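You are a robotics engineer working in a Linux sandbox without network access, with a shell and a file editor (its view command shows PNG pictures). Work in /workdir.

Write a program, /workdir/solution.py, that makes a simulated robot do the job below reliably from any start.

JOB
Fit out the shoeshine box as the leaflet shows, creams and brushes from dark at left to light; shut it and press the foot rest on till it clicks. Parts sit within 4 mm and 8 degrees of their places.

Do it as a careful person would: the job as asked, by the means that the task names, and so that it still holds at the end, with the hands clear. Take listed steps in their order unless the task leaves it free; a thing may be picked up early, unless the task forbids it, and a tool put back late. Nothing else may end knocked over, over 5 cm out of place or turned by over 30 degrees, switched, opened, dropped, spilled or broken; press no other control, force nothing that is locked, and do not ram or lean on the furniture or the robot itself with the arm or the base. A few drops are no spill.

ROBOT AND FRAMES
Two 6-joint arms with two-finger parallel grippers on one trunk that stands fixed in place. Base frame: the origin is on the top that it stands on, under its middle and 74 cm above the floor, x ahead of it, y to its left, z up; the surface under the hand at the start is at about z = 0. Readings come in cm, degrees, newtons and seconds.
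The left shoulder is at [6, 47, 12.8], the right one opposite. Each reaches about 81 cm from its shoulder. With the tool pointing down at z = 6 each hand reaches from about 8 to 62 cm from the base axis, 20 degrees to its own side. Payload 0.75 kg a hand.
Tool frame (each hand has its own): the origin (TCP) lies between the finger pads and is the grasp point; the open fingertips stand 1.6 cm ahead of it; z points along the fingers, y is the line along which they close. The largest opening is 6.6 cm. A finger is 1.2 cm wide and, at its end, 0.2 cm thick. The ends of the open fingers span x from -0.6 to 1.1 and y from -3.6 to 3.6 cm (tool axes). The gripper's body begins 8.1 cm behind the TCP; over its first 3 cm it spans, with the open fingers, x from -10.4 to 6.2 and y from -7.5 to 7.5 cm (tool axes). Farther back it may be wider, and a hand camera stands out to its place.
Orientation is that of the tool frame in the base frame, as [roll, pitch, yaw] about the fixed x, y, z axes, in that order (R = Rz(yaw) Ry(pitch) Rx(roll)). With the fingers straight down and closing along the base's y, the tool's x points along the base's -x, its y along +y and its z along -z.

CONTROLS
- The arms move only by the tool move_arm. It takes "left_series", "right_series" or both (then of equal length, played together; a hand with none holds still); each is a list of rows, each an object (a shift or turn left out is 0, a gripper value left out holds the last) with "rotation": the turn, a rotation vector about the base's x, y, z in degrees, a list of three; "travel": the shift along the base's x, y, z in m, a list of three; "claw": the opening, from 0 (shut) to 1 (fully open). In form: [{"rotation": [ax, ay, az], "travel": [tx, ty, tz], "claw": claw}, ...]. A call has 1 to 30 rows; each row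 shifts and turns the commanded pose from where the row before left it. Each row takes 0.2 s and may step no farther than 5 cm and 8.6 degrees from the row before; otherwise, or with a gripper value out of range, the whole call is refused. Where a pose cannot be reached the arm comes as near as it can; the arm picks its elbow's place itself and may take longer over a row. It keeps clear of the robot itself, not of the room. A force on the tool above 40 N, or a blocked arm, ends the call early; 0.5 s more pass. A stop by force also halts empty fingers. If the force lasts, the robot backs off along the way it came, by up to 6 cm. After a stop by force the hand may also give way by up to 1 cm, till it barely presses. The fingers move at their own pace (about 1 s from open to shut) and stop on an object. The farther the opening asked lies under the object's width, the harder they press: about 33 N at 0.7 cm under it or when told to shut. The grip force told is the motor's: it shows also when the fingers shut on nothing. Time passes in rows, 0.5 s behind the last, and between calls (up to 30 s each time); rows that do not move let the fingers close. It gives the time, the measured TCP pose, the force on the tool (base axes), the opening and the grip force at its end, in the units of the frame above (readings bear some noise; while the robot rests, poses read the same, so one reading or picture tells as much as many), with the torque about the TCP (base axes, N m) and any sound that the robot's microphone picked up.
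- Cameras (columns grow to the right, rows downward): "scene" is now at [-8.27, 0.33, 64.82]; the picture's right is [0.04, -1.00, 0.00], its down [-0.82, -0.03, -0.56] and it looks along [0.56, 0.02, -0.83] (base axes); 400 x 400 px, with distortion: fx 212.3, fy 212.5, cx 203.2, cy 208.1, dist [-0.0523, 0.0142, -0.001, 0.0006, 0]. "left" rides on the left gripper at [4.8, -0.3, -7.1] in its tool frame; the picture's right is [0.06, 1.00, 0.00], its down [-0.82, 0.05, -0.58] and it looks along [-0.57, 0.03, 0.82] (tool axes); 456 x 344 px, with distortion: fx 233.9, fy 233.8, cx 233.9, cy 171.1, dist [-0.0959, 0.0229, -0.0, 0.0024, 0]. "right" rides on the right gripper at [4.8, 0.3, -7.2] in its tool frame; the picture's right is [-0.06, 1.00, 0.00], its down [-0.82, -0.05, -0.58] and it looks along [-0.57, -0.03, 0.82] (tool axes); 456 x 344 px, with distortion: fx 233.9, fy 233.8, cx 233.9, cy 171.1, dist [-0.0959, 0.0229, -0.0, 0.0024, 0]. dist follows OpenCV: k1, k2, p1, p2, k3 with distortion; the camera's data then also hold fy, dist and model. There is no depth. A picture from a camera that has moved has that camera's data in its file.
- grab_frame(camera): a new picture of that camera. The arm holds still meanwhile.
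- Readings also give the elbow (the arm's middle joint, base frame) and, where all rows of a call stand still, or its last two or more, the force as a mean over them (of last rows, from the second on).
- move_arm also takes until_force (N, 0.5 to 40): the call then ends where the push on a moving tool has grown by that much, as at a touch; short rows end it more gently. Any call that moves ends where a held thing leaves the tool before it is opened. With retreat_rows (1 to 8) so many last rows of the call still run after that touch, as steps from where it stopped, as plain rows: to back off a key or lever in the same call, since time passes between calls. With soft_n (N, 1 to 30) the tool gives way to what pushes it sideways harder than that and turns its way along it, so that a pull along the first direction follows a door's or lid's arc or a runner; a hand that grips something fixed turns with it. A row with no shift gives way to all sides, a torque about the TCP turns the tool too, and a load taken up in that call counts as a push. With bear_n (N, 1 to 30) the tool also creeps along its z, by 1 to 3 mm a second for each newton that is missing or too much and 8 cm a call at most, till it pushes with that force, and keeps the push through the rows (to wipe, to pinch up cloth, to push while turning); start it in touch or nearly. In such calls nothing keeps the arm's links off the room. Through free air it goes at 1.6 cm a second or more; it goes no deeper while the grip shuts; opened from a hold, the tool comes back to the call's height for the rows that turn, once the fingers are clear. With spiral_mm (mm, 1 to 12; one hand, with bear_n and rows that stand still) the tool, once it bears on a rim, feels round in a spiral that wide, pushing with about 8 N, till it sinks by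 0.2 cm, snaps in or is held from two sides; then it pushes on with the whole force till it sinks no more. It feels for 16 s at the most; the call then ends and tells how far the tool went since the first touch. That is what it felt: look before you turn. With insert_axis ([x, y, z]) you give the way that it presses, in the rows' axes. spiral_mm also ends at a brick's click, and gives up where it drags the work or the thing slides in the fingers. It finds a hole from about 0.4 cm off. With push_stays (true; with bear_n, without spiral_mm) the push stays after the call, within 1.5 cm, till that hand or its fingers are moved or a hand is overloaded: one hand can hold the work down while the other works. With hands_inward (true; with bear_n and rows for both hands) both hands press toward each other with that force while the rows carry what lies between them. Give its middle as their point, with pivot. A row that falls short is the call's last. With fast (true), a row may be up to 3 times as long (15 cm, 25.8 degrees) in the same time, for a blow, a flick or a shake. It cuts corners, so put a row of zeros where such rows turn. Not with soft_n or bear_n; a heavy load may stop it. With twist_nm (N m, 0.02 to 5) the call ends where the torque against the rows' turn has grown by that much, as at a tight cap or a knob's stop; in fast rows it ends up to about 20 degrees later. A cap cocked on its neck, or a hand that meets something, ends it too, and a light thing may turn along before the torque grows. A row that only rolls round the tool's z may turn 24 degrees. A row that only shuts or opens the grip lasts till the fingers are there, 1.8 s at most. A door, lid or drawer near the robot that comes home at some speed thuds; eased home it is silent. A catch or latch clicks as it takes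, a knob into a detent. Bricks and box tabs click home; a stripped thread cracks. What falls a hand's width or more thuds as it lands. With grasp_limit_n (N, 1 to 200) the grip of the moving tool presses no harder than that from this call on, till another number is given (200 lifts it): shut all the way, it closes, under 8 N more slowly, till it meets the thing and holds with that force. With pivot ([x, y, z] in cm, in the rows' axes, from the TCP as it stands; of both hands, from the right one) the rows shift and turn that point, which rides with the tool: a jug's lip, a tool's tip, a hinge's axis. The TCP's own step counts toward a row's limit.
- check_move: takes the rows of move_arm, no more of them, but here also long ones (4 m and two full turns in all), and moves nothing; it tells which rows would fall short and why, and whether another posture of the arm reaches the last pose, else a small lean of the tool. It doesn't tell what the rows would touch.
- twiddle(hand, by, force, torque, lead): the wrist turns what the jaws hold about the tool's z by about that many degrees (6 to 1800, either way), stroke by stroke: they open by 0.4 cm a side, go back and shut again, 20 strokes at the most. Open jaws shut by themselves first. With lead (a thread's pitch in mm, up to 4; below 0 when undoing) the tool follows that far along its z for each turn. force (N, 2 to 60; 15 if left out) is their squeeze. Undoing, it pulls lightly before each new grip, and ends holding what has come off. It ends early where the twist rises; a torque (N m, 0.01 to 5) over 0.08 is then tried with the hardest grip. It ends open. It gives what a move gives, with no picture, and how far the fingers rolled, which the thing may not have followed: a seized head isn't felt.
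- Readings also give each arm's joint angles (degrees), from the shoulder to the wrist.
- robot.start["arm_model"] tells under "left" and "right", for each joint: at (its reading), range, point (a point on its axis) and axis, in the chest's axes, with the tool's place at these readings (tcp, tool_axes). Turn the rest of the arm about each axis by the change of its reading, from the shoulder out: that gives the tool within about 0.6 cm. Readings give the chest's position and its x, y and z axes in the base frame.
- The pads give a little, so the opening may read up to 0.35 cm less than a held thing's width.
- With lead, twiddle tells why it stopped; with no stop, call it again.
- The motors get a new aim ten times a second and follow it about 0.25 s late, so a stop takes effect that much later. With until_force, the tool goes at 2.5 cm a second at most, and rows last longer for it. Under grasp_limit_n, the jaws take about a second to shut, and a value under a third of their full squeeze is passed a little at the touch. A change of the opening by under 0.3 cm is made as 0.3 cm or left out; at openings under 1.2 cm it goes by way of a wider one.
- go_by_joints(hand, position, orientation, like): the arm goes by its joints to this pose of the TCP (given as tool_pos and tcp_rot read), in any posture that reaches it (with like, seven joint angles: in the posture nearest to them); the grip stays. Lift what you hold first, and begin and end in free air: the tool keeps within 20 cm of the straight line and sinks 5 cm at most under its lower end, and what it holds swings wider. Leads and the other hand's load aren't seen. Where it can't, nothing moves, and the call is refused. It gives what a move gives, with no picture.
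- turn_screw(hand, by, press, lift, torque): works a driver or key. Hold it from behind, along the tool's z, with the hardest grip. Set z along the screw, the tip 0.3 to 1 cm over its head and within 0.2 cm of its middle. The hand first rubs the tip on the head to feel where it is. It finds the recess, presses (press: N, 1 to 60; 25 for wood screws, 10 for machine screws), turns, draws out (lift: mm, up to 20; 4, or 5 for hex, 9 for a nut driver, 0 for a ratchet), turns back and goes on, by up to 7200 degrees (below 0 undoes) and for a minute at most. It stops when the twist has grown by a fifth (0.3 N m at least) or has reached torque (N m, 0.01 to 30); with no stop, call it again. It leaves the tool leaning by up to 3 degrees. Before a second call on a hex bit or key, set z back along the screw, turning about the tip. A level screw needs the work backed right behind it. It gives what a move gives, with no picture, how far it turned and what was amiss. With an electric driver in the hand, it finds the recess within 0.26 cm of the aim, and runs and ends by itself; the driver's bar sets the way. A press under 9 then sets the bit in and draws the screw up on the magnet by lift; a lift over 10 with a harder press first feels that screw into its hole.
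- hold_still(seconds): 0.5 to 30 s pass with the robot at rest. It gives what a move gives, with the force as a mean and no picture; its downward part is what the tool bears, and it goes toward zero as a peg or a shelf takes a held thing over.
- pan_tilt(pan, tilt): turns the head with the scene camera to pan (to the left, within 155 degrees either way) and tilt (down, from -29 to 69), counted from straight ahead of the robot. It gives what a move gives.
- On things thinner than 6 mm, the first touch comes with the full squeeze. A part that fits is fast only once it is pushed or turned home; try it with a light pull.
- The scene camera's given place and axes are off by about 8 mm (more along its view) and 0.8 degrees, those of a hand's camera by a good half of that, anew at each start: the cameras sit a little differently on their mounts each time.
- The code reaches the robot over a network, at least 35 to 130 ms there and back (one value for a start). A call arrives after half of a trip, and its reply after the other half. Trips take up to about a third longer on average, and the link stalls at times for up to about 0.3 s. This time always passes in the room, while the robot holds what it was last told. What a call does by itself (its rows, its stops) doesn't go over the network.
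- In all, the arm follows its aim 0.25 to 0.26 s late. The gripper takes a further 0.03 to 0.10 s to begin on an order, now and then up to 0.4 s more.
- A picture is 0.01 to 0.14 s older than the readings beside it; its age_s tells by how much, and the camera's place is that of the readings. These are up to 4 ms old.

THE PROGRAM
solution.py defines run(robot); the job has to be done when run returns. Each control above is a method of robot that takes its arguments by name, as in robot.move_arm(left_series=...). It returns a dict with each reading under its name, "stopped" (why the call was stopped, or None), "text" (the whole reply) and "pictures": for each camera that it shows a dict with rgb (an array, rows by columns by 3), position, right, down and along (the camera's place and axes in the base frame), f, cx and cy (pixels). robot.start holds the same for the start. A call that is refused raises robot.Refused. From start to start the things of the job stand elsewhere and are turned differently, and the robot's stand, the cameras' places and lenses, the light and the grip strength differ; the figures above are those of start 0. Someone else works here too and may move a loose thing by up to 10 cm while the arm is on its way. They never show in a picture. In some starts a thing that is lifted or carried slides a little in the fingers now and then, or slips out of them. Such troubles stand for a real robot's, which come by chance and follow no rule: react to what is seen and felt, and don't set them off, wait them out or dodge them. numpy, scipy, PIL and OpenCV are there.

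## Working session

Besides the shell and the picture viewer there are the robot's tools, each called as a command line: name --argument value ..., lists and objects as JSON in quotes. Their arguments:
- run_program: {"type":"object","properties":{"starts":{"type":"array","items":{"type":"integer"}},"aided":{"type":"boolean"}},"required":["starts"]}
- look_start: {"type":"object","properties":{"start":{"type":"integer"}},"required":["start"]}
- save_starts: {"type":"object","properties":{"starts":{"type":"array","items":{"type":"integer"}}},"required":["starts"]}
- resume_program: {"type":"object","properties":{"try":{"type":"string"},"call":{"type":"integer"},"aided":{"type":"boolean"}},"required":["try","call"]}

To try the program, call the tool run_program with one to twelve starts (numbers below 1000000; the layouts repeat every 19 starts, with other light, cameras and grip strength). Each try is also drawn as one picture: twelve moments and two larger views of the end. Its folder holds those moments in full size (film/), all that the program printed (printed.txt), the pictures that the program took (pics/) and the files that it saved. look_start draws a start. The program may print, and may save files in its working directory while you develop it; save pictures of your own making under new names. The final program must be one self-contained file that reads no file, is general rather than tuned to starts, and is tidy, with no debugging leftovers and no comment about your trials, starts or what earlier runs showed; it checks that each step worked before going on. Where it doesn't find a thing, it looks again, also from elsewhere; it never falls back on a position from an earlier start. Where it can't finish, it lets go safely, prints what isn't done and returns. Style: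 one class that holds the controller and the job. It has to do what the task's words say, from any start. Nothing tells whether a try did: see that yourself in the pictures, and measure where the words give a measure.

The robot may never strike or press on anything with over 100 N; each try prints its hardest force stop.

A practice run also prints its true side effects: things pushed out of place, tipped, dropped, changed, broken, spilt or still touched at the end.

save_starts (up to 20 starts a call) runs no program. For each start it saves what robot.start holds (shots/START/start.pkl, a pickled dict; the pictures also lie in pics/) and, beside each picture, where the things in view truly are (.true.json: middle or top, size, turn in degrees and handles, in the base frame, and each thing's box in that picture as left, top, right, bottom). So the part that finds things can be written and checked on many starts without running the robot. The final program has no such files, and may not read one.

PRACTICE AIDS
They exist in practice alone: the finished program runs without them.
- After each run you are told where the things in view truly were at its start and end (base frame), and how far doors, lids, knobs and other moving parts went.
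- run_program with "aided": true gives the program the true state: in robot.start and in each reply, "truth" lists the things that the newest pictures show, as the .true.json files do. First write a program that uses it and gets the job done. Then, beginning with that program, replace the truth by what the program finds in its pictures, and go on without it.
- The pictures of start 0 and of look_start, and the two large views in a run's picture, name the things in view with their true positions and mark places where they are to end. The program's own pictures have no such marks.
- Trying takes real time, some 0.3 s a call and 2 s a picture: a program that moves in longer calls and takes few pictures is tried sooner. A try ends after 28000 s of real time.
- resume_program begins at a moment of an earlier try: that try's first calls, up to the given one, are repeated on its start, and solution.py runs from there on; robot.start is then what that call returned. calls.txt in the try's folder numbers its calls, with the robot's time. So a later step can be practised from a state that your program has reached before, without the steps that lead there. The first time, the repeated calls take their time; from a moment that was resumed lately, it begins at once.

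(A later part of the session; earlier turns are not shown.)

resume_program --try "021_start51" --call 549 --aided true

```text
start 51: the program ran to its end; ended at 1040 s after 33 calls; force stops 0; side effects: none; picture: runs/024_start51/film.png
truly, at the start (base frame, cm): long divider middle [63.0, -1.0, 2.9], turned 90.0 degrees; short divider middle [39.0, 21.0, 2.9], turned 90.0 degrees; short divider middle [39.0, 26.0, 2.9], turned 90.0 degrees; short divider middle [39.0, 31.0, 2.9], turned 90.0 degrees; black shoe cream middle [49.0, 30.5, 3.5], turned 90.0 degrees; brown shoe cream middle [49.0, 38.5, 3.5], turned 90.0 degrees; white shoe cream middle [49.0, 22.5, 3.5], turned 90.0 degrees; black shine brush middle [63.2, 37.5, 2.6], turned 90.0 degrees; cream shine brush middle [56.0, 37.5, 2.6], turned 90.0 degrees; round dauber middle [56.5, 21.0, 5.5], turned 90.0 degrees; round dauber middle [56.5, 27.0, 5.5], turned 90.0 degrees; shoe horn middle [39.0, 39.0, 6.2], turned 90.0 degrees; shoeshine lid middle [50.5, -29.8, 3.7], turned 180.0 degrees; foot rest middle [63.3, 23.1, 2.3], turned 90.0 degrees; shoeshine box leaflet middle [18.8, 13.2, 13.3], turned 86.0 degrees; shoeshine box middle [47.0, -0.2, 4.6], turned 90.0 degrees
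truly, at the end (base frame, cm): long divider middle [47.0, -0.5, 3.7], turned 90.0 degrees; short divider middle [43.1, 3.5, 3.7], turned 90.0 degrees; short divider middle [50.9, -0.5, 3.7], turned 90.0 degrees; black shoe cream middle [43.1, -8.6, 4.3], turned 25.0 degrees; brown shoe cream middle [43.0, -0.4, 4.3], turned -64.0 degrees; white shoe cream middle [43.1, 7.5, 4.3], turned -172.0 degrees; black shine brush middle [50.9, -6.6, 3.4], turned 92.0 degrees; cream shine brush middle [51.2, 5.4, 3.4], turned 89.0 degrees; round dauber middle [56.5, 21.0, 5.5], turned 90.0 degrees; round dauber middle [56.5, 27.0, 5.5], turned 90.0 degrees; shoe horn middle [39.0, 39.0, 6.2], turned 90.0 degrees; shoeshine lid middle [50.5, -29.8, 3.7], turned 180.0 degrees; foot rest middle [63.3, 23.1, 2.3], turned 90.0 degrees; shoeshine box middle [47.0, -0.2, 4.6], turned 90.0 degrees; blue work board middle [50.5, 4.0, 1.6], turned 90.0 degrees; shoeshine box leaflet middle [18.8, 13.2, 13.3], turned 86.0 degrees
 ~~~~^^^^^^^^^^^^^^^^^^^^^^^^^^^^^^^^^^^^^^^^^^^^^^^^^^
  File "<string>", line 8, in <module>
  File "solution.py", line 2332, in new
    r=old(self,*a,**k)
  File "solution.py", line 1626, in drive
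    raise RuntimeError(f"the {arm.name} arm is held back")
RuntimeError: the right arm is held back
```

```bash
cd /workdir && wc -l src/* && cat build.sh && ls runs | tail -20
```

```text
   129 src/a_geo.py
   247 src/b_model.py
   221 src/c_vision.py
   254 src/d_find.py
   246 src/e_plan.py
   460 src/f_job.py
   197 src/g_move.py
   539 src/h_skill.py
   121 src/z_dev.py
  2414 total
#!/bin/bash
# build.sh [dev 'CKPT=None;LAST=13;SKIP=()']
cd /workdir; cat src/[a-y]_*.py > solution.py
if [ "$1" = dev ]; then echo "CKPT=None;RECOVER=False;LAST=13;SKIP=();DROPS=();EXP=None;$2" >> solution.py; cat src/z_dev.py >> solution.py; fi
python3 -m py_compile solution.py && wc -l solution.py
019_start32
019_start40
019_start41
019_start42
019_start43
019_start44
020_start45
020_start46
020_start47
021_start48
021_start49
021_start50
021_start51
021_start52
021_start53
021_start54
021_start55
022_start51
023_start51
024_start51
```

```bash
cd /workdir && cat src/g_move.py
```

```text
    # ---------------------------------------------------------------- moving

    def take_in(self, arm, reply):
        """Note a move's readings; a move that ended early leaves the commanded poses in doubt."""
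        stopped, short = reply["stopped"], "out of reach" in reply["text"]
        for each in self.arms:
            self.note(each, tool_reading(reply, each.name))
            each.width = reply[each.name + "_gripper_width"]
            if stopped or short and each is arm:
                each.command, each.side, each.adrift = each.reading + each.lead * (not stopped), np.zeros(6), True
        self.clicked |= "snap" in reply["text"] or "click" in reply["text"]
        for each in self.arms:
            if each.held and each.width < 0.4 * each.grip_width:
                thing, each.held = each.held, None
                self.forget(thing)
                raise RuntimeError(f"the {thing.kind} has slipped out of the fingers")
        return stopped or short

    def anchor(self, arm):
        """In free air, make the commanded pose known by giving it outright; the wrist has to stay bent down."""
        command = np.clip(arm.reading, LOWEST, HIGHEST)
        tool = links(arm, command)[2]
        for _ in range(3):
            reply = self.robot.go_by_joints(
                hand=arm.name, position=tool[:3, 3].tolist(), like=np.insert(command, 2, 0).tolist(),
                orientation=Rotation.from_matrix(tool[:3, :3]).as_euler("xyz", degrees=True).tolist())
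            arm.command, arm.adrift = command, reply[arm.name + "_joint angles"][5] < 0
            self.take_in(arm, reply)
            arm.lead, arm.side = np.clip(command - arm.reading, -1.5, 1.5), np.zeros(6)
            if not arm.adrift:
                return

    def send(self, arm, commands):
        """Play commanded joint angles as rows of shifts and turns."""
        rows, before = [], links(arm, arm.command)[2]
        for T in links(arm, np.clip(commands, LOWEST - 5, HIGHEST + 3))[2]:
            travel, rotation = T[:3, 3] - before[:3, 3], twist(T @ inv(before))[3:]
            count = int(max(norm(travel) / 4.8, norm(rotation) / 8.4)) + 1
            rows += [{"travel": (travel / count / 100).tolist(), "rotation": (rotation / count).tolist()}] * count
            before = T
        arm.command = solve(arm, before)
        for first in range(0, len(rows), 30):
            reply = self.robot.move_arm(**{arm.name + "_series": rows[first:first + 30]})
            if self.take_in(arm, reply):
                raise RuntimeError(f"the {arm.name} arm was stopped: {reply['stopped'] or 'out of reach'}")

    def set_opening(self, arm, width):
        if width == 0 or abs(width - arm.width) > 0.2:
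            self.take_in(arm, self.robot.move_arm(**{arm.name + "_series": [{"claw": min(width / WIDEST, 1.0)}]}))

    def drive(self, arm, path, pace):
        """Follow true joint angles, leading each joint by its friction and its sag."""
        tools = links(arm, path)[2]
        turns = Rotation.from_matrix(tools[1:, :3, :3] @ np.swapaxes(tools[:-1, :3, :3], 1, 2)).magnitude()
        efforts = np.maximum(norm(np.diff(tools[:, :3, 3], axis=0)), np.degrees(turns) / 1.8) / pace
        time = np.linspace(0, 1, int(efforts.sum()) + 3)[1:]
        path = resample(path, efforts, time - 0.05 * np.sin(2 * np.pi * time))
        path = path - self.offsets(arm, path)
        commands, still, far = [], arm.reading, norm(path[-1] - arm.reading) > 5
        for q in path:
            moves = np.abs(q - still) > 0.1
            arm.side, still = np.where(moves, np.sign(q - still), arm.side), np.where(moves, q, still)
            commands.append(q + arm.lead + arm.side * PLAY)
        self.send(arm, commands + commands[-1:] * int(far))
        error = twist(inv(tools[-1]) @ arm.pose)
        if (norm(error[:3]) > 2.5 or norm(error[3:]) > 5) and not arm.adrift:
            arm.adrift = True
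            raise RuntimeError(f"the {arm.name} arm is held back")
        arm.lead = np.clip(arm.lead + (1 if far else 0.7) * (path[-1] - arm.reading), -3, 3)

    def straight_path(self, arm, target):
        """The joint angles on the tool's straight way to a pose, or None."""
        rotation, travel = twist(target @ inv(arm.pose))[3:], target[:3, 3] - arm.pose[:3, 3]
        shares = np.linspace(0, 1, 12)[:, None]
        turns = Rotation.from_rotvec(shares * rotation, degrees=True).as_matrix()
        path = solve(arm, pose(turns @ arm.pose[:3, :3], arm.pose[:3, 3] + shares * travel))
        return path if in_range(path, path[0]).all() and np.abs(np.diff(path, axis=0)).max() < 20 else None

    def glide(self, arm, target, pace=1.0):
        path = self.straight_path(arm, target)
        if path is None:
            raise RuntimeError(f"the {arm.name} arm cannot move straight there")
        self.drive(arm, path, pace)

    def settle(self, arm, target):
        """Come down onto a pose; a miss is learnt and made good by coming down the same way again."""
        self.glide(arm, target)
        for extra in (0, 0.1, 0.2, 0.4):
            if norm((target - arm.pose)[:2, 3]) < 0.12 + 0.2 * extra:
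                return
            lead = arm.lead
            self.glide(arm, shifted(target, (extra + 1.2) * Z))
            arm.lead = lead
            self.glide(arm, shifted(target, extra * Z))

    def lift(self, arm, height):
        """Raise a hand straight up, as far as the arm can."""
        for share in (1, 0.8, 0.6, 0.4, 0.2):
            path = self.straight_path(arm, shifted(arm.pose, share * height * Z))
            if path is not None:
                return self.drive(arm, path, 1.0)

    def nudge(self, arm, step):
        """Shift the commanded pose a little; a reversal of the waist needs an extra push."""
        across = turn(2, arm.angles[0])[:, 1]
        if abs(step @ across) > 0.04:
            step = step + 0.2 * across * (np.sign(step @ across) - arm.side[0])
        shares = np.linspace(0, 1, int(norm(step) / 0.55) + 2)[1:, None]
        commands = solve(arm, shifted(links(arm, arm.command)[2], shares * step))
        arm.side = np.clip(arm.side + (commands[-1] - arm.command) / PLAY, -1, 1)
        self.send(arm, commands)

    def wiggle(self, arm, target, twirl):
        """Move the held part a little toward a tool pose in a fading circle, which frees the joints.

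        On the way it is turned to and fro about the vertical by twirl degrees."""
        foot, aim = (apply(T, arm.held.local[:3, 3])[0] for T in (arm.pose, target))
        goal = shifted(at(yaw=twist(target @ inv(arm.pose))[5]) @ shifted(arm.pose, -foot), aim)
        goal[:2, 3] = 0.7 * goal[:2, 3] + 0.3 * arm.pose[:2, 3]
        step = solve(arm, goal) - arm.angles - arm.side * PLAY
        turning = solve(arm, shifted(at(yaw=twirl) @ shifted(arm.pose, -foot), foot)) - arm.angles
        rates = (solve(arm, shifted(arm.pose, 0.1 * np.array([X, Y]))) - arm.angles).T @ (10, 10j)
        time = np.arange(1, 17)[:, None] / 16
        swing = (0.15 * (1 - time) * rates + (1.6 - 0.6 * time) * PLAY * rates / np.abs(rates)) * (time < 1)
        self.send(arm, arm.command + step * np.minimum(2.5 * time, 1) + turning * np.sin(2 * np.pi * time)
                  + (swing * np.exp(6.4j * np.pi * time)).real)
        arm.side = np.zeros(6)

    def load(self, arm):
        """The balls of the fingers and of what they hold, in the tool frame."""
        balls = finger_balls(arm.width)[::2]
        if arm.held:
            points = outline(arm.held.body)
            balls = np.r_[balls, np.c_[apply(arm.held.local, points[:, :3]), points[:, 3]]]
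        return balls

    def obstacles(self, arm, *without):
        """What an arm has to keep clear of when it travels."""
        return self.bodies(arm.held, *without) + self.arm_bodies(arm.other)

    def route_to(self, arm, goal):
        """A way to true joint angles that lifts the arm as far as it needs, or None."""
        lifts = np.outer((0, 5, 11, 19, 32), np.eye(6)[1])
        routes = [(arm.angles, arm.angles - a, goal - b, goal) for a in lifts for b in lifts]
        away = np.r_[PARKED[:3], (arm.angles + goal)[3:] / 2]
        detours = [(arm.angles, arm.angles - a, away, goal - b, goal) for a in lifts[::2] for b in lifts[::2]]
        for choices in (routes, detours):
            if (route := best_route(arm, np.array(choices), self.load(arm), self.obstacles(arm))) is not None:
                return route
        return None

    def travel(self, arm, goal):
        route = self.route_to(arm, goal)
        if route is None:
            self.draw_back(arm)
            route = self.route_to(arm, goal)
        if route is None:
            raise RuntimeError(f"no free way for the {arm.name} arm")
        lengths = norm(np.diff(route, axis=0) * LEVERS)
        self.drive(arm, resample(route, lengths, np.linspace(0, 1, 120)), 3.0)

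    def park(self, arm):
        goal = PARKED + np.clip(arm.angles, -60, 60) * (0, 0, 0, 0.5, 0, 1)
        if norm((goal - arm.angles)[:3]) > 8:
            self.travel(arm, goal)
        if arm.adrift:
            self.anchor(arm)

    def raise_arms(self):
        for arm in self.arms:
            for goal in (np.r_[arm.angles[0], PARKED[1:3], arm.angles[3:]], PARKED):
                self.drive(arm, np.linspace(arm.angles, goal, 20), 3.0)

    def draw_back(self, arm):
        """Get a hand out of close quarters by the straight ways that leave it most room."""
        for _ in range(3):
            obstacles, load, best = self.obstacles(arm), self.load(arm), (0.0, None)
            balls = np.r_[load, PALM_BALLS]
            now = clearance(obstacles, arm.pose, balls, 4)
            for way in unit(np.array([Z, -arm.pose[:3, 2], Z - arm.pose[:3, 2], Z - X, Z + Y, Z - Y])):
                path = self.straight_path(arm, shifted(arm.pose, 5 * way))
                if now < 2.5 and path is not None:
                    upper, fore, tool = links(arm, path)
                    room = np.minimum(clearance(obstacles, tool, balls, 4), arm_clearance(obstacles, upper, fore) + 1)
                    gain = room[-1] - room[0] + 0.3 * way[2] - 5 * max(min(room[0], 0.5) - room.min() - 0.1, 0)
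                    best = max(best, (gain, path), key=lambda option: option[0])
            if best[1] is None:
                return
            self.drive(arm, best[1], 1.0)

    def opening_for(self, tool, width, obstacles):
        """The widest useful opening around a part that leaves the fingers some room."""
        spares = np.array([2.0, 1.5, 1.1, 0.8, 0.5])
        openings = np.clip(width + spares, 1.25, WIDEST)
        room = clearance(obstacles[2:], tool, finger_balls(openings), 2)
        return openings[np.argmax(np.minimum(spares / 2, room) + 0.01 * spares)]
```

```bash
cd /workdir && cat src/h_skill.py
```

```text
    # -------------------------------------------------------------- planning

    def seat_of(self, step):
        _, support, place = STEPS[step]
        return self.place_of(self.thing(support)) @ place

    def rise_for(self, step):
        """How high over its seat a part is clear of the box."""
        kind, _, place = STEPS[step]
        return 9.6 - place[2, 3] if place[2, 3] < 1 else HANDLING[kind].gate + 2.2

    def lift_for(self, thing, T):
        """How far a part is lifted straight up from a pose: out of its stand, or out of the box."""
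        box = self.thing("box")
        inside = (np.abs(apply(inv(self.place_of(box)) @ T, thing.body.centre)[0]) < box.body.half)[:2].all()
        return max(3.2, 10.5 - apply(T, thing.body.corners)[:, 2].min()) if inside else 3.2

    def whim(self, shape_of):
        """Random extra costs, so that a step that went wrong is tried in another way."""
        return self.random.uniform(0, 0.4 * self.setbacks, np.shape(shape_of))

    def placing(self, arm, thing, step, grips, widths):
        return placing_cost(arm, thing.kind, self.seat_of(step), self.rise_for(step), grips, widths,
                            self.bodies(thing))

    def way_costs(self, thing, step, starts):
        """For each arm and grasp: the cost of starting with it and getting the part to its seat."""
        table, copies = grasps(thing.kind), len(HANDLING[thing.kind].turns)
        latest = [self.placing(arm, thing, step, table.poses, table.widths)[0] + table.costs for arm in self.arms]
        totals = starts + np.tile(latest, copies)
        for passes in range(1, 4):
            if totals.min() < starts.min() + passes * HANDOVER_COST + 0.5:
                break
            latest = [relay_cost(thing.kind, costs) for costs in latest[::-1]]
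            totals = np.minimum(totals, starts + np.tile(latest, copies))
        return totals + self.whim(totals)

    def plan_pick(self, thing, step, T):
        """The arm and the grasp with which a part gets from a pose to its seat most easily."""
        table, lift = all_grasps(thing.kind), self.lift_for(thing, T)
        costs, tools = zip(*(picking_cost(arm, T @ table.poses, table.widths, self.bodies(thing), lift)
                             for arm in self.arms))
        totals = self.way_costs(thing, step, np.array(costs))
        side, k = np.unravel_index(totals.argmin(), totals.shape)
        return SimpleNamespace(cost=totals.min(), thing=thing, arm=self.arms[side], grip=table.poses[k],
                               width=table.widths[k], tool=inv(T) @ tools[side][k], lift=lift)

    def plan_handover(self, thing, step):
        """Where the other hand takes over the held part, and with which grasp."""
        table, giver, grip = all_grasps(thing.kind), thing.parent, inv(thing.local)
        sharing = sharing_cost(grip, giver.width, table.poses, table.widths)
        costs = self.way_costs(thing, step, np.array([sharing + (np.inf if arm is giver else 0)
                                                      for arm in self.arms])).min(0)
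        places = apply(self.place_of(self.thing("box")), np.array(spots((-6, 1), (-8, 0, 8), (17, 22))))
        best = SimpleNamespace(cost=np.inf)
        for k in varied(table.poses, costs, 20):
            if costs[k] + 0.7 < best.cost:
                extra, part = meeting(giver, grip, giver.other, table.poses[k], places, self.bodies(thing))
                if costs[k] + extra < best.cost:
                    best = SimpleNamespace(cost=costs[k] + extra, part=part, thing=thing, arm=giver.other,
                                           grip=table.poses[k], tool=table.poses[k], width=table.widths[k])
        return best

    # ---------------------------------------------------------------- skills

    def take_hold(self, plan):
        """Bring the fingers around a part, shut them, and make sure that they hold it."""
        arm, thing = plan.arm, plan.thing

        def aim(back):
            return backed(self.place_of(thing) @ plan.tool, back)

        self.set_opening(arm, self.opening_for(aim(0), plan.width, self.obstacles(arm, thing)))
        self.travel(arm, solve(arm, aim(STANDOFF)))
        if not self.is_arm(thing.parent):
            self.look(self.head)
        for back in (STANDOFF / 2, 0):
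            self.loosen(thing, lying(thing.body, self.place_of(thing), (0.1, 0.1, 0.03, 0.3, 0.3, 0.8)))
            self.look(arm.eye, thing)
            self.check_scene()
            self.glide(arm, aim(back))
        flat = np.ptp(apply(self.place_of(thing), thing.body.corners)[:, 2]) < 1 and thing.parent is None
        for allowed in (1.8, 1.0, 0.7):
            error = (apply(aim(0), PINCH) - apply(arm.pose, PINCH))[0]
            if norm(error) > allowed:
                self.glide(arm, backed(arm.pose, STANDOFF / 2))
                raise RuntimeError(f"the fingers do not get around the {thing.kind}")
            if norm(error) > 0.15:
                self.nudge(arm, 0.8 * error)
        if flat:
            self.nudge(arm, -0.6 * Z)
        held = inv(arm.pose) @ self.place_of(thing)
        self.set_opening(arm, 0)
        if not max(plan.width - 0.5, 0.12) < arm.width < plan.width + 0.4:
            self.set_opening(arm, min(plan.width + 1, WIDEST))
            raise RuntimeError(f"the fingers missed the {thing.kind}")
        return held

    def attach(self, plan, held):
        """The pads have centred the part and turned it square to them."""
        arm, thing = plan.arm, plan.thing
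        middle, closing = apply(held @ plan.grip, PINCH)[0], (held @ plan.grip)[:3, 1]
        square = motion(np.r_[0, 0, 0, np.degrees(np.cross(closing, Y))])
        thing.local = shifted(square @ shifted(held, -middle), middle * (1, 0, 1))
        self.reset(thing, arm, thing.local, in_hand(thing, 0.12, 2, 0.7))
        arm.held, arm.grip_width, self.clicked = thing, arm.width, False

    def pick_up(self, step):
        """Take the handiest of the loose parts that a step can use."""
        kind = STEPS[step][0]
        plans = [self.plan_pick(t, step, self.place_of(t)) for t in self.things if t.kind == kind and t.step is None]
        plan = min(plans, key=lambda each: each.cost)
        self.reached_for = plan.thing
        if np.isinf(plan.cost):
            raise RuntimeError(f"no way to get the {kind} to its place")
        self.park(plan.arm.other)
        self.attach(plan, self.take_hold(plan))
        self.reached_for = None
        self.lift(plan.arm, plan.lift)
        self.look(plan.arm.eye, plan.thing)
        if plan.thing.quality == 0:
            self.lift(plan.arm, 5)
            self.watch(plan.thing, step, [self.place_of(plan.thing)])
        return plan.thing

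    def carry(self, arm, target):
        """Bring the held part to a pose; it may slide in the fingers on the way."""
        self.travel(arm, solve(arm, target @ inv(arm.held.local)))
        self.loosen(arm.held, in_hand(arm.held, 0.2, 2.5, 0.15))

    def hand_over(self, thing, step):
        """Pass a part to the other hand, unless it is seen to have slid in the fingers."""
        giver, planned, plan = thing.parent, thing.local, self.plan_handover(thing, step)
        if np.isinf(plan.cost):
            self.set_down(giver, step)
            raise RuntimeError(f"no way to hand over the {thing.kind}")
        self.park(plan.arm)
        self.carry(giver, plan.part)
        self.look(giver.eye, thing)
        if self.setbacks or not thing.quality:
            self.watch(thing, step, [plan.part])
        if has_slid(thing, planned):
            return
        self.attach(plan, self.take_hold(plan))
        giver.held = None
        self.set_opening(giver, max(giver.width + 1.3, 1.5))
        self.glide(giver, backed(giver.pose, STANDOFF))
        self.look(giver.eye, thing)
        self.park(giver)

    def set_down(self, arm, step=None):
        """Put the held part on a free patch of the board, from where it can be taken to its seat."""
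        thing, count, board = arm.held, 4000, self.place_of(self.thing("board"))
        places = apply(board, self.random.uniform((-11, -37, 0.2), (11, 37, 1.5), (count, 3))) + BOARD_TOP * Z
        parts = pose(turn(2, self.random.uniform(0, 360, count))) @ self.random.choice(rests_of(thing.kind), count)
        parts = shifted(parts, places)
        tools, obstacles = parts @ inv(thing.local), self.bodies(thing)
        costs = (strain(clearance(obstacles[2:], parts, outline(thing.body, 40), 4), 0.7, 4)
                 + reach_cost(arm, [tools, shifted(tools, 6 * Z)], arm.width + 1, obstacles, (0.1, 0.8))
                 + 3 * places[:, 2] - parts[:, 2, 2])
        choices = varied(tools, costs, 6, 12)
        if not len(choices):
            raise RuntimeError(f"no room to set down the {thing.kind}")
        if step is not None:
            costs[choices] += [min(self.plan_pick(thing, step, T).cost, 20) for T in parts[choices]]
        best = choices[costs[choices].argmin()]
        self.park(arm.other)
        self.carry(arm, shifted(parts[best], 6 * Z))
        self.glide(arm, tools[best])
        arm.held = None
        self.forget(thing)
        self.set_opening(arm, min(arm.width + 1.3, WIDEST))
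        self.lift(arm, 6)

    def watch_posts(self, arm, thing, parts):
        """Poses for the free hand, the best first, from which its camera tells most about a held part."""
        hands = [(body, T @ inv(thing.local)) for T in parts
                 for body in (fingers_shape(round(arm.other.width + 1, 1)), link_shape(PALM))]
        obstacles = (self.obstacles(arm) + hands + [(thing.body, T) for T in parts]
                     + [(BESIDE_BOARD, self.place_of(self.thing("board")))])
        tools = viewpoints(arm.eye.local, apply(parts[0], thing.body.centre * 0.5)[0],
                           norm(thing.body.half) * 0.6 + np.array([13, 17, 22]), (25, 40, 55, 68))
        cost = reach_cost(arm, [tools.reshape(-1, 4, 4)], WIDEST, obstacles, (2.5, 4.5)).reshape(tools.shape[:2])
        cost += 0.002 * norm(solve(arm, tools) - arm.angles) + self.whim(cost)
        tools, cost = tools[np.arange(len(cost)), cost.argmin(1)], cost.min(1)
        scene, choices = self.bodies(thing) + hands[:2], varied(tools, cost, 30, 5)
        slopes = np.vstack([adjoint(at(*-corner))[:3] for corner in foot_corners(thing.body)])
        known = np.linalg.inv(in_hand(thing, 0.3, 3, 1.5))
        totals = np.full(len(cost), np.inf)
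        for k in choices:
            W = inv(tools[k] @ arm.eye.local)
            others = [(body, W @ T) for body, T in scene] + [(fingers_shape(WIDEST), inv(arm.eye.local))]
            edges = trace(arm.lens, thing.body, W @ parts[0], others)
            doubt = np.linalg.inv(known + (edges.jacobian.T * np.minimum(edges.length * 0.02, 0.2)) @ edges.jacobian)
            totals[k] = cost[k] + 15 * np.sqrt(np.trace(slopes @ doubt @ slopes.T) / 4)
        return tools[varied(tools, totals, 4, 12)]

    def watch(self, thing, step, parts):
        """Look at a held part from the side; the free hand stays where it can follow it to some poses."""
        arm = thing.parent
        self.set_opening(arm.other, WIDEST)
        for tool in self.watch_posts(arm.other, thing, parts):
            if self.route_to(arm.other, solve(arm.other, tool)) is not None:
                self.travel(arm.other, solve(arm.other, tool))
                self.look_with_both(arm, thing)
                if thing.quality:
                    return
        self.set_down(arm, step)
        raise RuntimeError(f"the {thing.kind} is not to be made out in the fingers")

    def look_with_both(self, arm, thing):
        """Look from the side and from the hand that has the part; the view from the side counts."""
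        self.look(arm.other.eye, thing, keen=True)
        quality = thing.quality
        self.look(arm.eye, thing)
        thing.quality = thing.quality if quality is None else quality

    def jostle(self, thing):
        """A held part has touched its seat: it may have turned in the fingers, bent the arm and shoved the box."""
        self.loosen(thing, in_hand(thing, 0.05, 2))
        self.loosen(thing.parent, np.diag(0.3 * DRIFT))
        self.loosen(self.thing("box"), spread((0.15, 0.15, 0, 0, 0, 0.6)))

    def heights(self, thing, step):
        """How high over its seat the corners of a part's foot are."""
        return apply(inv(self.seat_of(step)) @ self.place_of(thing), foot_corners(thing.body))[:, 2]

    def aim(self, thing, step, release, height):
        """The tool pose that holds a part at a height over its seat."""
        return self.seat_of(step) @ shifted(release, (height - release[2, 3]) * Z) @ inv(thing.local)

    def release_for(self, thing, step):
        """The pose, on its seat, in which the hand can let go of a part as it holds it, or None."""
        arm = thing.parent
        cost, release = self.placing(arm, thing, step, inv(thing.local)[None], np.array([arm.width + 0.1]))
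        return release[0] if np.isfinite(cost[0]) else None

    def deliver(self, thing, step):
        """Get a held part onto its seat, by way of the other hand if need be."""
        put_in = self.work_in if HANDLING[thing.kind].gate else self.lower
        for _ in range(7):
            release = self.release_for(thing, step)
            if release is None:
                self.hand_over(thing, step)
            elif self.line_up(thing, step, release) and put_in(thing, step, release):
                return self.let_go(thing, step, release)
        self.set_down(thing.parent, step)
        raise RuntimeError(f"no good hold on the {thing.kind}")

    def still_fits(self, thing, step, release, planned):
        """Whether the hand can go on with a part that may have slid in the fingers."""
        if not has_slid(thing, planned):
            return True
        arm = thing.parent
        stations = [self.aim(thing, step, release, height)[None] for height in (release[2, 3], self.rise_for(step))]
        return np.isfinite(reach_cost(arm, stations, arm.width + 0.3, self.bodies(thing), (-0.05, 0.6))[0])

    def line_up(self, thing, step, release):
        """Bring a part over its seat under both cameras; False if it has slid too far in the fingers."""
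        arm, rules, rise, drop = thing.parent, HANDLING[thing.kind], self.rise_for(step), release[2, 3]
        inward = np.sign(inv(STEPS[step][2])[1, 3]) * Y
        entry = min((shifted(release @ at(yaw=askew), shift * inward) for shift, askew in rules.entries),
                    key=lambda T: posture_cost(solve(arm, self.aim(thing, step, T, rise))))
        planned = thing.local
        self.park(arm.other)
        self.carry(arm, self.aim(thing, step, entry, rise) @ thing.local)
        self.watch(thing, step, [self.seat_of(step) @ shifted(release, (height - drop) * Z)
                                 for height in (max(rules.gate, drop) + 1, drop, rise)])
        self.check_scene()
        if not self.still_fits(thing, step, release, planned):
            return False
        if norm(twist(inv(self.place_of(thing)) @ self.seat_of(step) @ entry) / (0.4, 0.4, np.inf, 2, 2, 5)) > 1:
            self.glide(arm, self.aim(thing, step, entry, rise - 0.5))
        if np.any(rules.entries):
            self.glide(arm, self.aim(thing, step, entry, rules.gate + 1.4))
        return True

    def lower(self, thing, step, release):
        """Lower a part that has room around its seat; False if it has slid too far in the fingers."""
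        arm, drop, planned = thing.parent, release[2, 3], thing.local
        for height in (4, 1.3):
            self.glide(arm, self.aim(thing, step, release, drop + height))
            self.look_with_both(arm, thing)
            if not self.still_fits(thing, step, release, planned):
                return self.withdraw(thing, step)
        self.settle(arm, self.aim(thing, step, release, drop + 0.1))
        return True

    def withdraw(self, thing, step):
        """Lift a held part clear of its seat again."""
        self.lift(thing.parent, max(self.rise_for(step) - self.heights(thing, step).min(), 1))
        self.loosen(thing, self.stray(thing))
        self.look_with_both(thing.parent, thing)
        return False

    def work_in(self, thing, step, release):
        """Get a part into its groove or hole, or False if it slides; further tries aim a little to the side."""
        planned = thing.local
        for attempt in range(4):
            aside = turn(2, self.random.uniform(0, 360)) @ X * 0.06 * attempt
            if self.feel_in(thing, step, shifted(release, aside)):
                return True
            if self.tilt(thing, step, release) > 8 or not self.still_fits(thing, step, release, planned):
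                return self.withdraw(thing, step)
        self.withdraw(thing, step)
        raise RuntimeError(f"the {thing.kind} does not go in")

    def tilt(self, thing, step, release):
        return angle_between(self.place_of(thing)[:3, 2], (self.seat_of(step) @ release)[:3, 2])

    def feel_in(self, thing, step, release):
        """Wiggle a part down under a light push; tells whether it went in."""
        arm, gate, drop = thing.parent, HANDLING[thing.kind].gate, release[2, 3]
        self.glide(arm, self.aim(thing, step, release, gate + 1.5))
        self.look_with_both(arm, thing)
        if self.tilt(thing, step, release) > 8:
            return False
        self.glide(arm, self.aim(thing, step, release, gate + 1.0))
        self.nudge(arm, (self.aim(thing, step, release, gate + 0.6) - arm.pose)[:3, 3] * 0.7)
        push, stalls, inside, heights = 0.0, 0, False, self.heights(thing, step)
        while stalls < (2 if inside else 5) and not (inside and heights.mean() < drop + 0.35):
            depth = min(PUSH, max(heights.mean() - drop, 0) + (0.2 if inside else 0.8))
            twirl = min(stalls, 2) * (-1) ** stalls * np.degrees(0.06 / max(*thing.body.half[:2], 2))
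            self.wiggle(arm, self.aim(thing, step, release, heights.mean() - depth + push), twirl)
            progress = heights.mean() - self.heights(thing, step).mean()
            push, stalls = max(depth - progress, 0), stalls + (progress < 0.3)
            if not inside and (self.heights(thing, step).max() < gate + 0.35 or progress < 0.3):
                self.jostle(thing)
                self.look_with_both(arm, thing)
                if self.tilt(thing, step, release) > 8 or not thing.quality and stalls > 2:
                    return False
            heights = self.heights(thing, step)
            wedged = stalls > 1 and heights.max() < gate - 0.35 and heights.min() < gate - 1.2
            inside |= bool(thing.quality) and (heights.max() < max(gate - 0.65, 0.25) or wedged)
        if push > heights.mean() - drop + 0.3:
            self.nudge(arm, (push - heights.mean() + drop) * Z)
        self.jostle(thing)
        return inside

    def unsettle(self, thing):
        """A part that has been let go may have shifted; only one in a groove or hole may stick."""
        sticks = bool(HANDLING[thing.kind].gate)
        self.loosen(thing, spread((0.15, 0.15, 0.4, 1.5, 1.5, 1.5) if sticks else (0.2, 0.2, 0.03, 0.3, 0.3, 2)))

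    def let_go(self, thing, step, release):
        """Open the fingers and lift them clear; the part is expected to sink onto its seat."""
        arm, (_, support, place) = thing.parent, STEPS[step]
        clear = self.aim(thing, step, release, self.rise_for(step))
        local = inv(self.seat_of(step)) @ self.place_of(thing)
        slack = at(*local[:2, 3], 0, np.degrees(np.arctan2(local[1, 0], local[0, 0])))
        seated = place if HANDLING[thing.kind].gate else place @ slack
        opening = self.opening_for(arm.pose, arm.width + 0.1, self.bodies(thing))
        arm.held, thing.step = None, step
        self.reset(thing, self.thing(support), seated, np.zeros((6, 6)))
        self.unsettle(thing)
        self.set_opening(arm, opening)
        self.lift(arm, (clear - arm.pose)[2, 3])
        self.look_with_both(arm, thing)

    def point_at(self, thing, spot, depth):
        """Bring shut fingertips just over a spot of a thing; gives the arm, which has room to push this deep."""
        leans = turn(2, np.arange(0, 360, 20))[:, None] @ turn(1, 180 - np.arange(0, 50, 7))
        leans = (leans.reshape(-1, 1, 3, 3) @ turn(2, np.arange(0, 360, 30))).reshape(-1, 3, 3)
        tools = pose(leans, apply(self.place_of(thing), spot)[0]) @ at(*-TIP)
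        costs = np.array([reach_cost(arm, [shifted(tools, h * Z) for h in (0.8, 4)], 1, self.bodies(thing), (0.1, 1))
                          + posture_cost(solve(arm, shifted(tools, -depth * Z))) for arm in self.arms])
        costs += 0.05 * angle_between(leans[:, :, 2], -Z) + self.whim(costs)
        if np.isinf(costs.min()):
            raise RuntimeError(f"no way to press on the {thing.kind}")
        side, k = np.unravel_index(costs.argmin(), costs.shape)
        arm, tool = self.arms[side], inv(self.place_of(thing)) @ tools[k]
        self.draw_back(arm)
        self.park(arm.other)
        self.set_opening(arm, 2)
        self.travel(arm, solve(arm, shifted(self.place_of(thing) @ tool, 4 * Z)))
        self.look(arm.eye, thing)
        self.set_opening(arm, 0)
        for height in (1.5, 0.5):
            self.glide(arm, shifted(self.place_of(thing) @ tool, height * Z))
        return arm

    def press(self, thing, spot, depth):
        """Push straight down on a spot of a thing, till it clicks or by some depth."""
        arm, pushed = self.point_at(thing, spot, depth), -0.5
        while pushed < depth and not self.clicked:
            self.nudge(arm, -0.5 * Z)
            pushed += 0.5
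        self.nudge(arm, (pushed + 4) * Z)
        self.loosen(thing, spread((0.05, 0.05, 0.4, 1.5, 1.5, 0.5)))
        self.loosen(self.thing("box"), spread((0.15, 0.15, 0, 0, 0, 0.6)))

    # --------------------------------------------------------------- the job

    def offset(self, thing, step):
        """The shift of a part's middle from its place on a seat, and its turn."""
        turns = HANDLING[thing.kind].turns
        T = inv(self.seat_of(step)) @ self.place_of(thing) @ turns
        T = T[np.argmax(T[:, 0, 0])]
        return apply(T, thing.body.centre)[0] - thing.body.centre, twist(T)[3:] * (1, 1, len(turns) < 3)

    def misplacement(self, thing):
        """How far a part is off its seat, as a share of what is allowed."""
        shift, turned = self.offset(thing, thing.step)
        return max(norm(shift * (1, 1, 0.8)) / (0.45 if HANDLING[thing.kind].gate else 0.3), norm(turned) / 7)

    def part_at(self, step):
        """The part that has been put on a step's seat or has fallen onto it, if any."""
        kind, support, _ = STEPS[step]
        for thing in [thing for thing in self.things if thing.kind == kind and thing.parent is None]:
            shift, turned = self.offset(thing, step)
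            if norm(shift[:2]) < 0.8 and shift[2] < max(HANDLING[kind].gate - 0.3, 0.3) and norm(turned) < 12:
                base, thing.step = self.thing(support), step
                self.reset(thing, base, inv(self.place_of(base)) @ thing.local, 0.1 * self.stray(thing))
        return next((thing for thing in self.things if thing.step == step), None)

    def sits_well(self, thing):
        """Whether a part is seen on its seat; if not at once, it is looked at from elsewhere."""
        sights = 0
        for attempt in range(3):
            sights += bool(thing.quality)
            if thing.quality and self.misplacement(thing) < 1:
                return True
            if attempt < 2:
                self.unsettle(thing)
                self.go_and_see(self.seat_of(thing.step)[:3, 3] + thing.body.centre, thing)
        if not sights:
            self.forget(thing)
            raise RuntimeError(f"the {thing.kind} is not on its seat")
        return self.misplacement(thing) < 1

    def see_home(self, thing):
        """Check a part that has been let go; press it down if it sticks, or if it has to click."""
        well = self.sits_well(thing)
        heights = self.heights(thing, thing.step)
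        if thing.kind == "foot rest" and heights.max() < 0.9:
            if not self.clicked:
                self.press(thing, np.array([0, 0, 2.1]), 5.5)
            if not self.clicked:
                raise RuntimeError("the foot rest has not clicked")
            well = True
        elif not well and heights.mean() > 0.3 and heights.max() < HANDLING[thing.kind].gate - 0.1:
            end = foot_corners(thing.body)[heights.argmax()] * (0, 0.5 * ("divider" in thing.kind), 0)
            self.press(thing, end + 2 * thing.body.centre * Z, heights.max() + 1.5)
            thing.quality = None
            well = self.sits_well(thing)
        off = self.misplacement(thing)
        if well or self.setbacks >= 2 * off:
            return
        if off > 3 or np.isfinite(self.plan_pick(thing, thing.step, self.place_of(thing)).cost):
            thing.step = None
            raise RuntimeError(f"the {thing.kind} does not sit right")

    def inspect(self, steps):
        """Look the parts of some steps over once more; a step whose part has shifted is taken up again."""
        parts, box = [thing for thing in self.things if thing.step in steps], self.place_of(self.thing("box"))
        for thing in parts:
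            self.unsettle(thing)
        for side in (-7, 7):
            self.go_and_see(apply(box, np.array([0, side, 4]))[0])
        self.done -= {thing.step for thing in parts if self.misplacement(thing) > 1.2}

    def do_step(self, step):
        thing = self.part_at(step)
        if thing is None:
            held = [arm.held for arm in self.arms if arm.held]
            thing = held[0] if held else self.pick_up(step)
            self.deliver(thing, step)
        self.see_home(thing)
        self.done.add(step)
        if self.inspections and self.done >= set(self.inspections[0]):
            self.inspect(self.inspections.pop(0))

    def recover(self):
        """Get the hands clear and find out where things are."""
        if len(self.things) == 1:
            self.raise_arms()
        for arm in sorted(self.arms, key=lambda each: each.held is not None):
            self.draw_back(arm)
        for arm in sorted(self.arms, key=lambda each: each.held is not None):
            self.park(arm)
        if not self.surveyed:
            return self.survey()
        for thing in self.things[1:]:
            self.loosen(thing, 0.1 * self.stray(thing))
        if self.reached_for:
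            self.forget(self.reached_for)
            self.reached_for = None
        self.look(self.head)
        self.take_stock()

    def work(self):
        in_order = False
        while len(self.done) < len(STEPS):
            try:
                if not in_order or self.in_doubt():
                    self.recover()
                in_order = False
                self.do_step(min(set(range(len(STEPS))) - self.done))
                in_order, self.setbacks = True, 0
            except self.troubles as trouble:
                print("Setback:", trouble)
                in_order, self.setbacks = False, self.setbacks + 1
                if self.setbacks > SETBACKS:
                    return

    def withdraw_hands(self):
        """Set down whatever is still held, and bring both hands clear."""
        for _ in range(3):
            try:
                for arm in self.arms:
                    self.draw_back(arm)
                for arm in self.arms:
                    if arm.held:
                        self.set_down(arm)
                        self.draw_back(arm)
                for arm in self.arms:
                    self.park(arm)
                return
            except self.troubles as trouble:
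                print("Setback:", trouble)

    def report(self):
        offsets = {thing.step: norm(self.offset(thing, thing.step)[0]) for thing in self.things
                   if thing.step in self.done and not thing.parent.lost and self.misplacement(thing) < 1.3}
        left = [kind for step, (kind, _, _) in enumerate(STEPS) if step not in offsets]
        if left:
            print("Not in place: " + ", ".join(left))
        else:
            print(f"The box is fitted out; its parts are within {10 * max(offsets.values()):.1f} mm of their places.")

    def run(self):
        self.work()
        self.withdraw_hands()
        self.report()


def run(robot):
    ShoeshineJob(robot).run()
```

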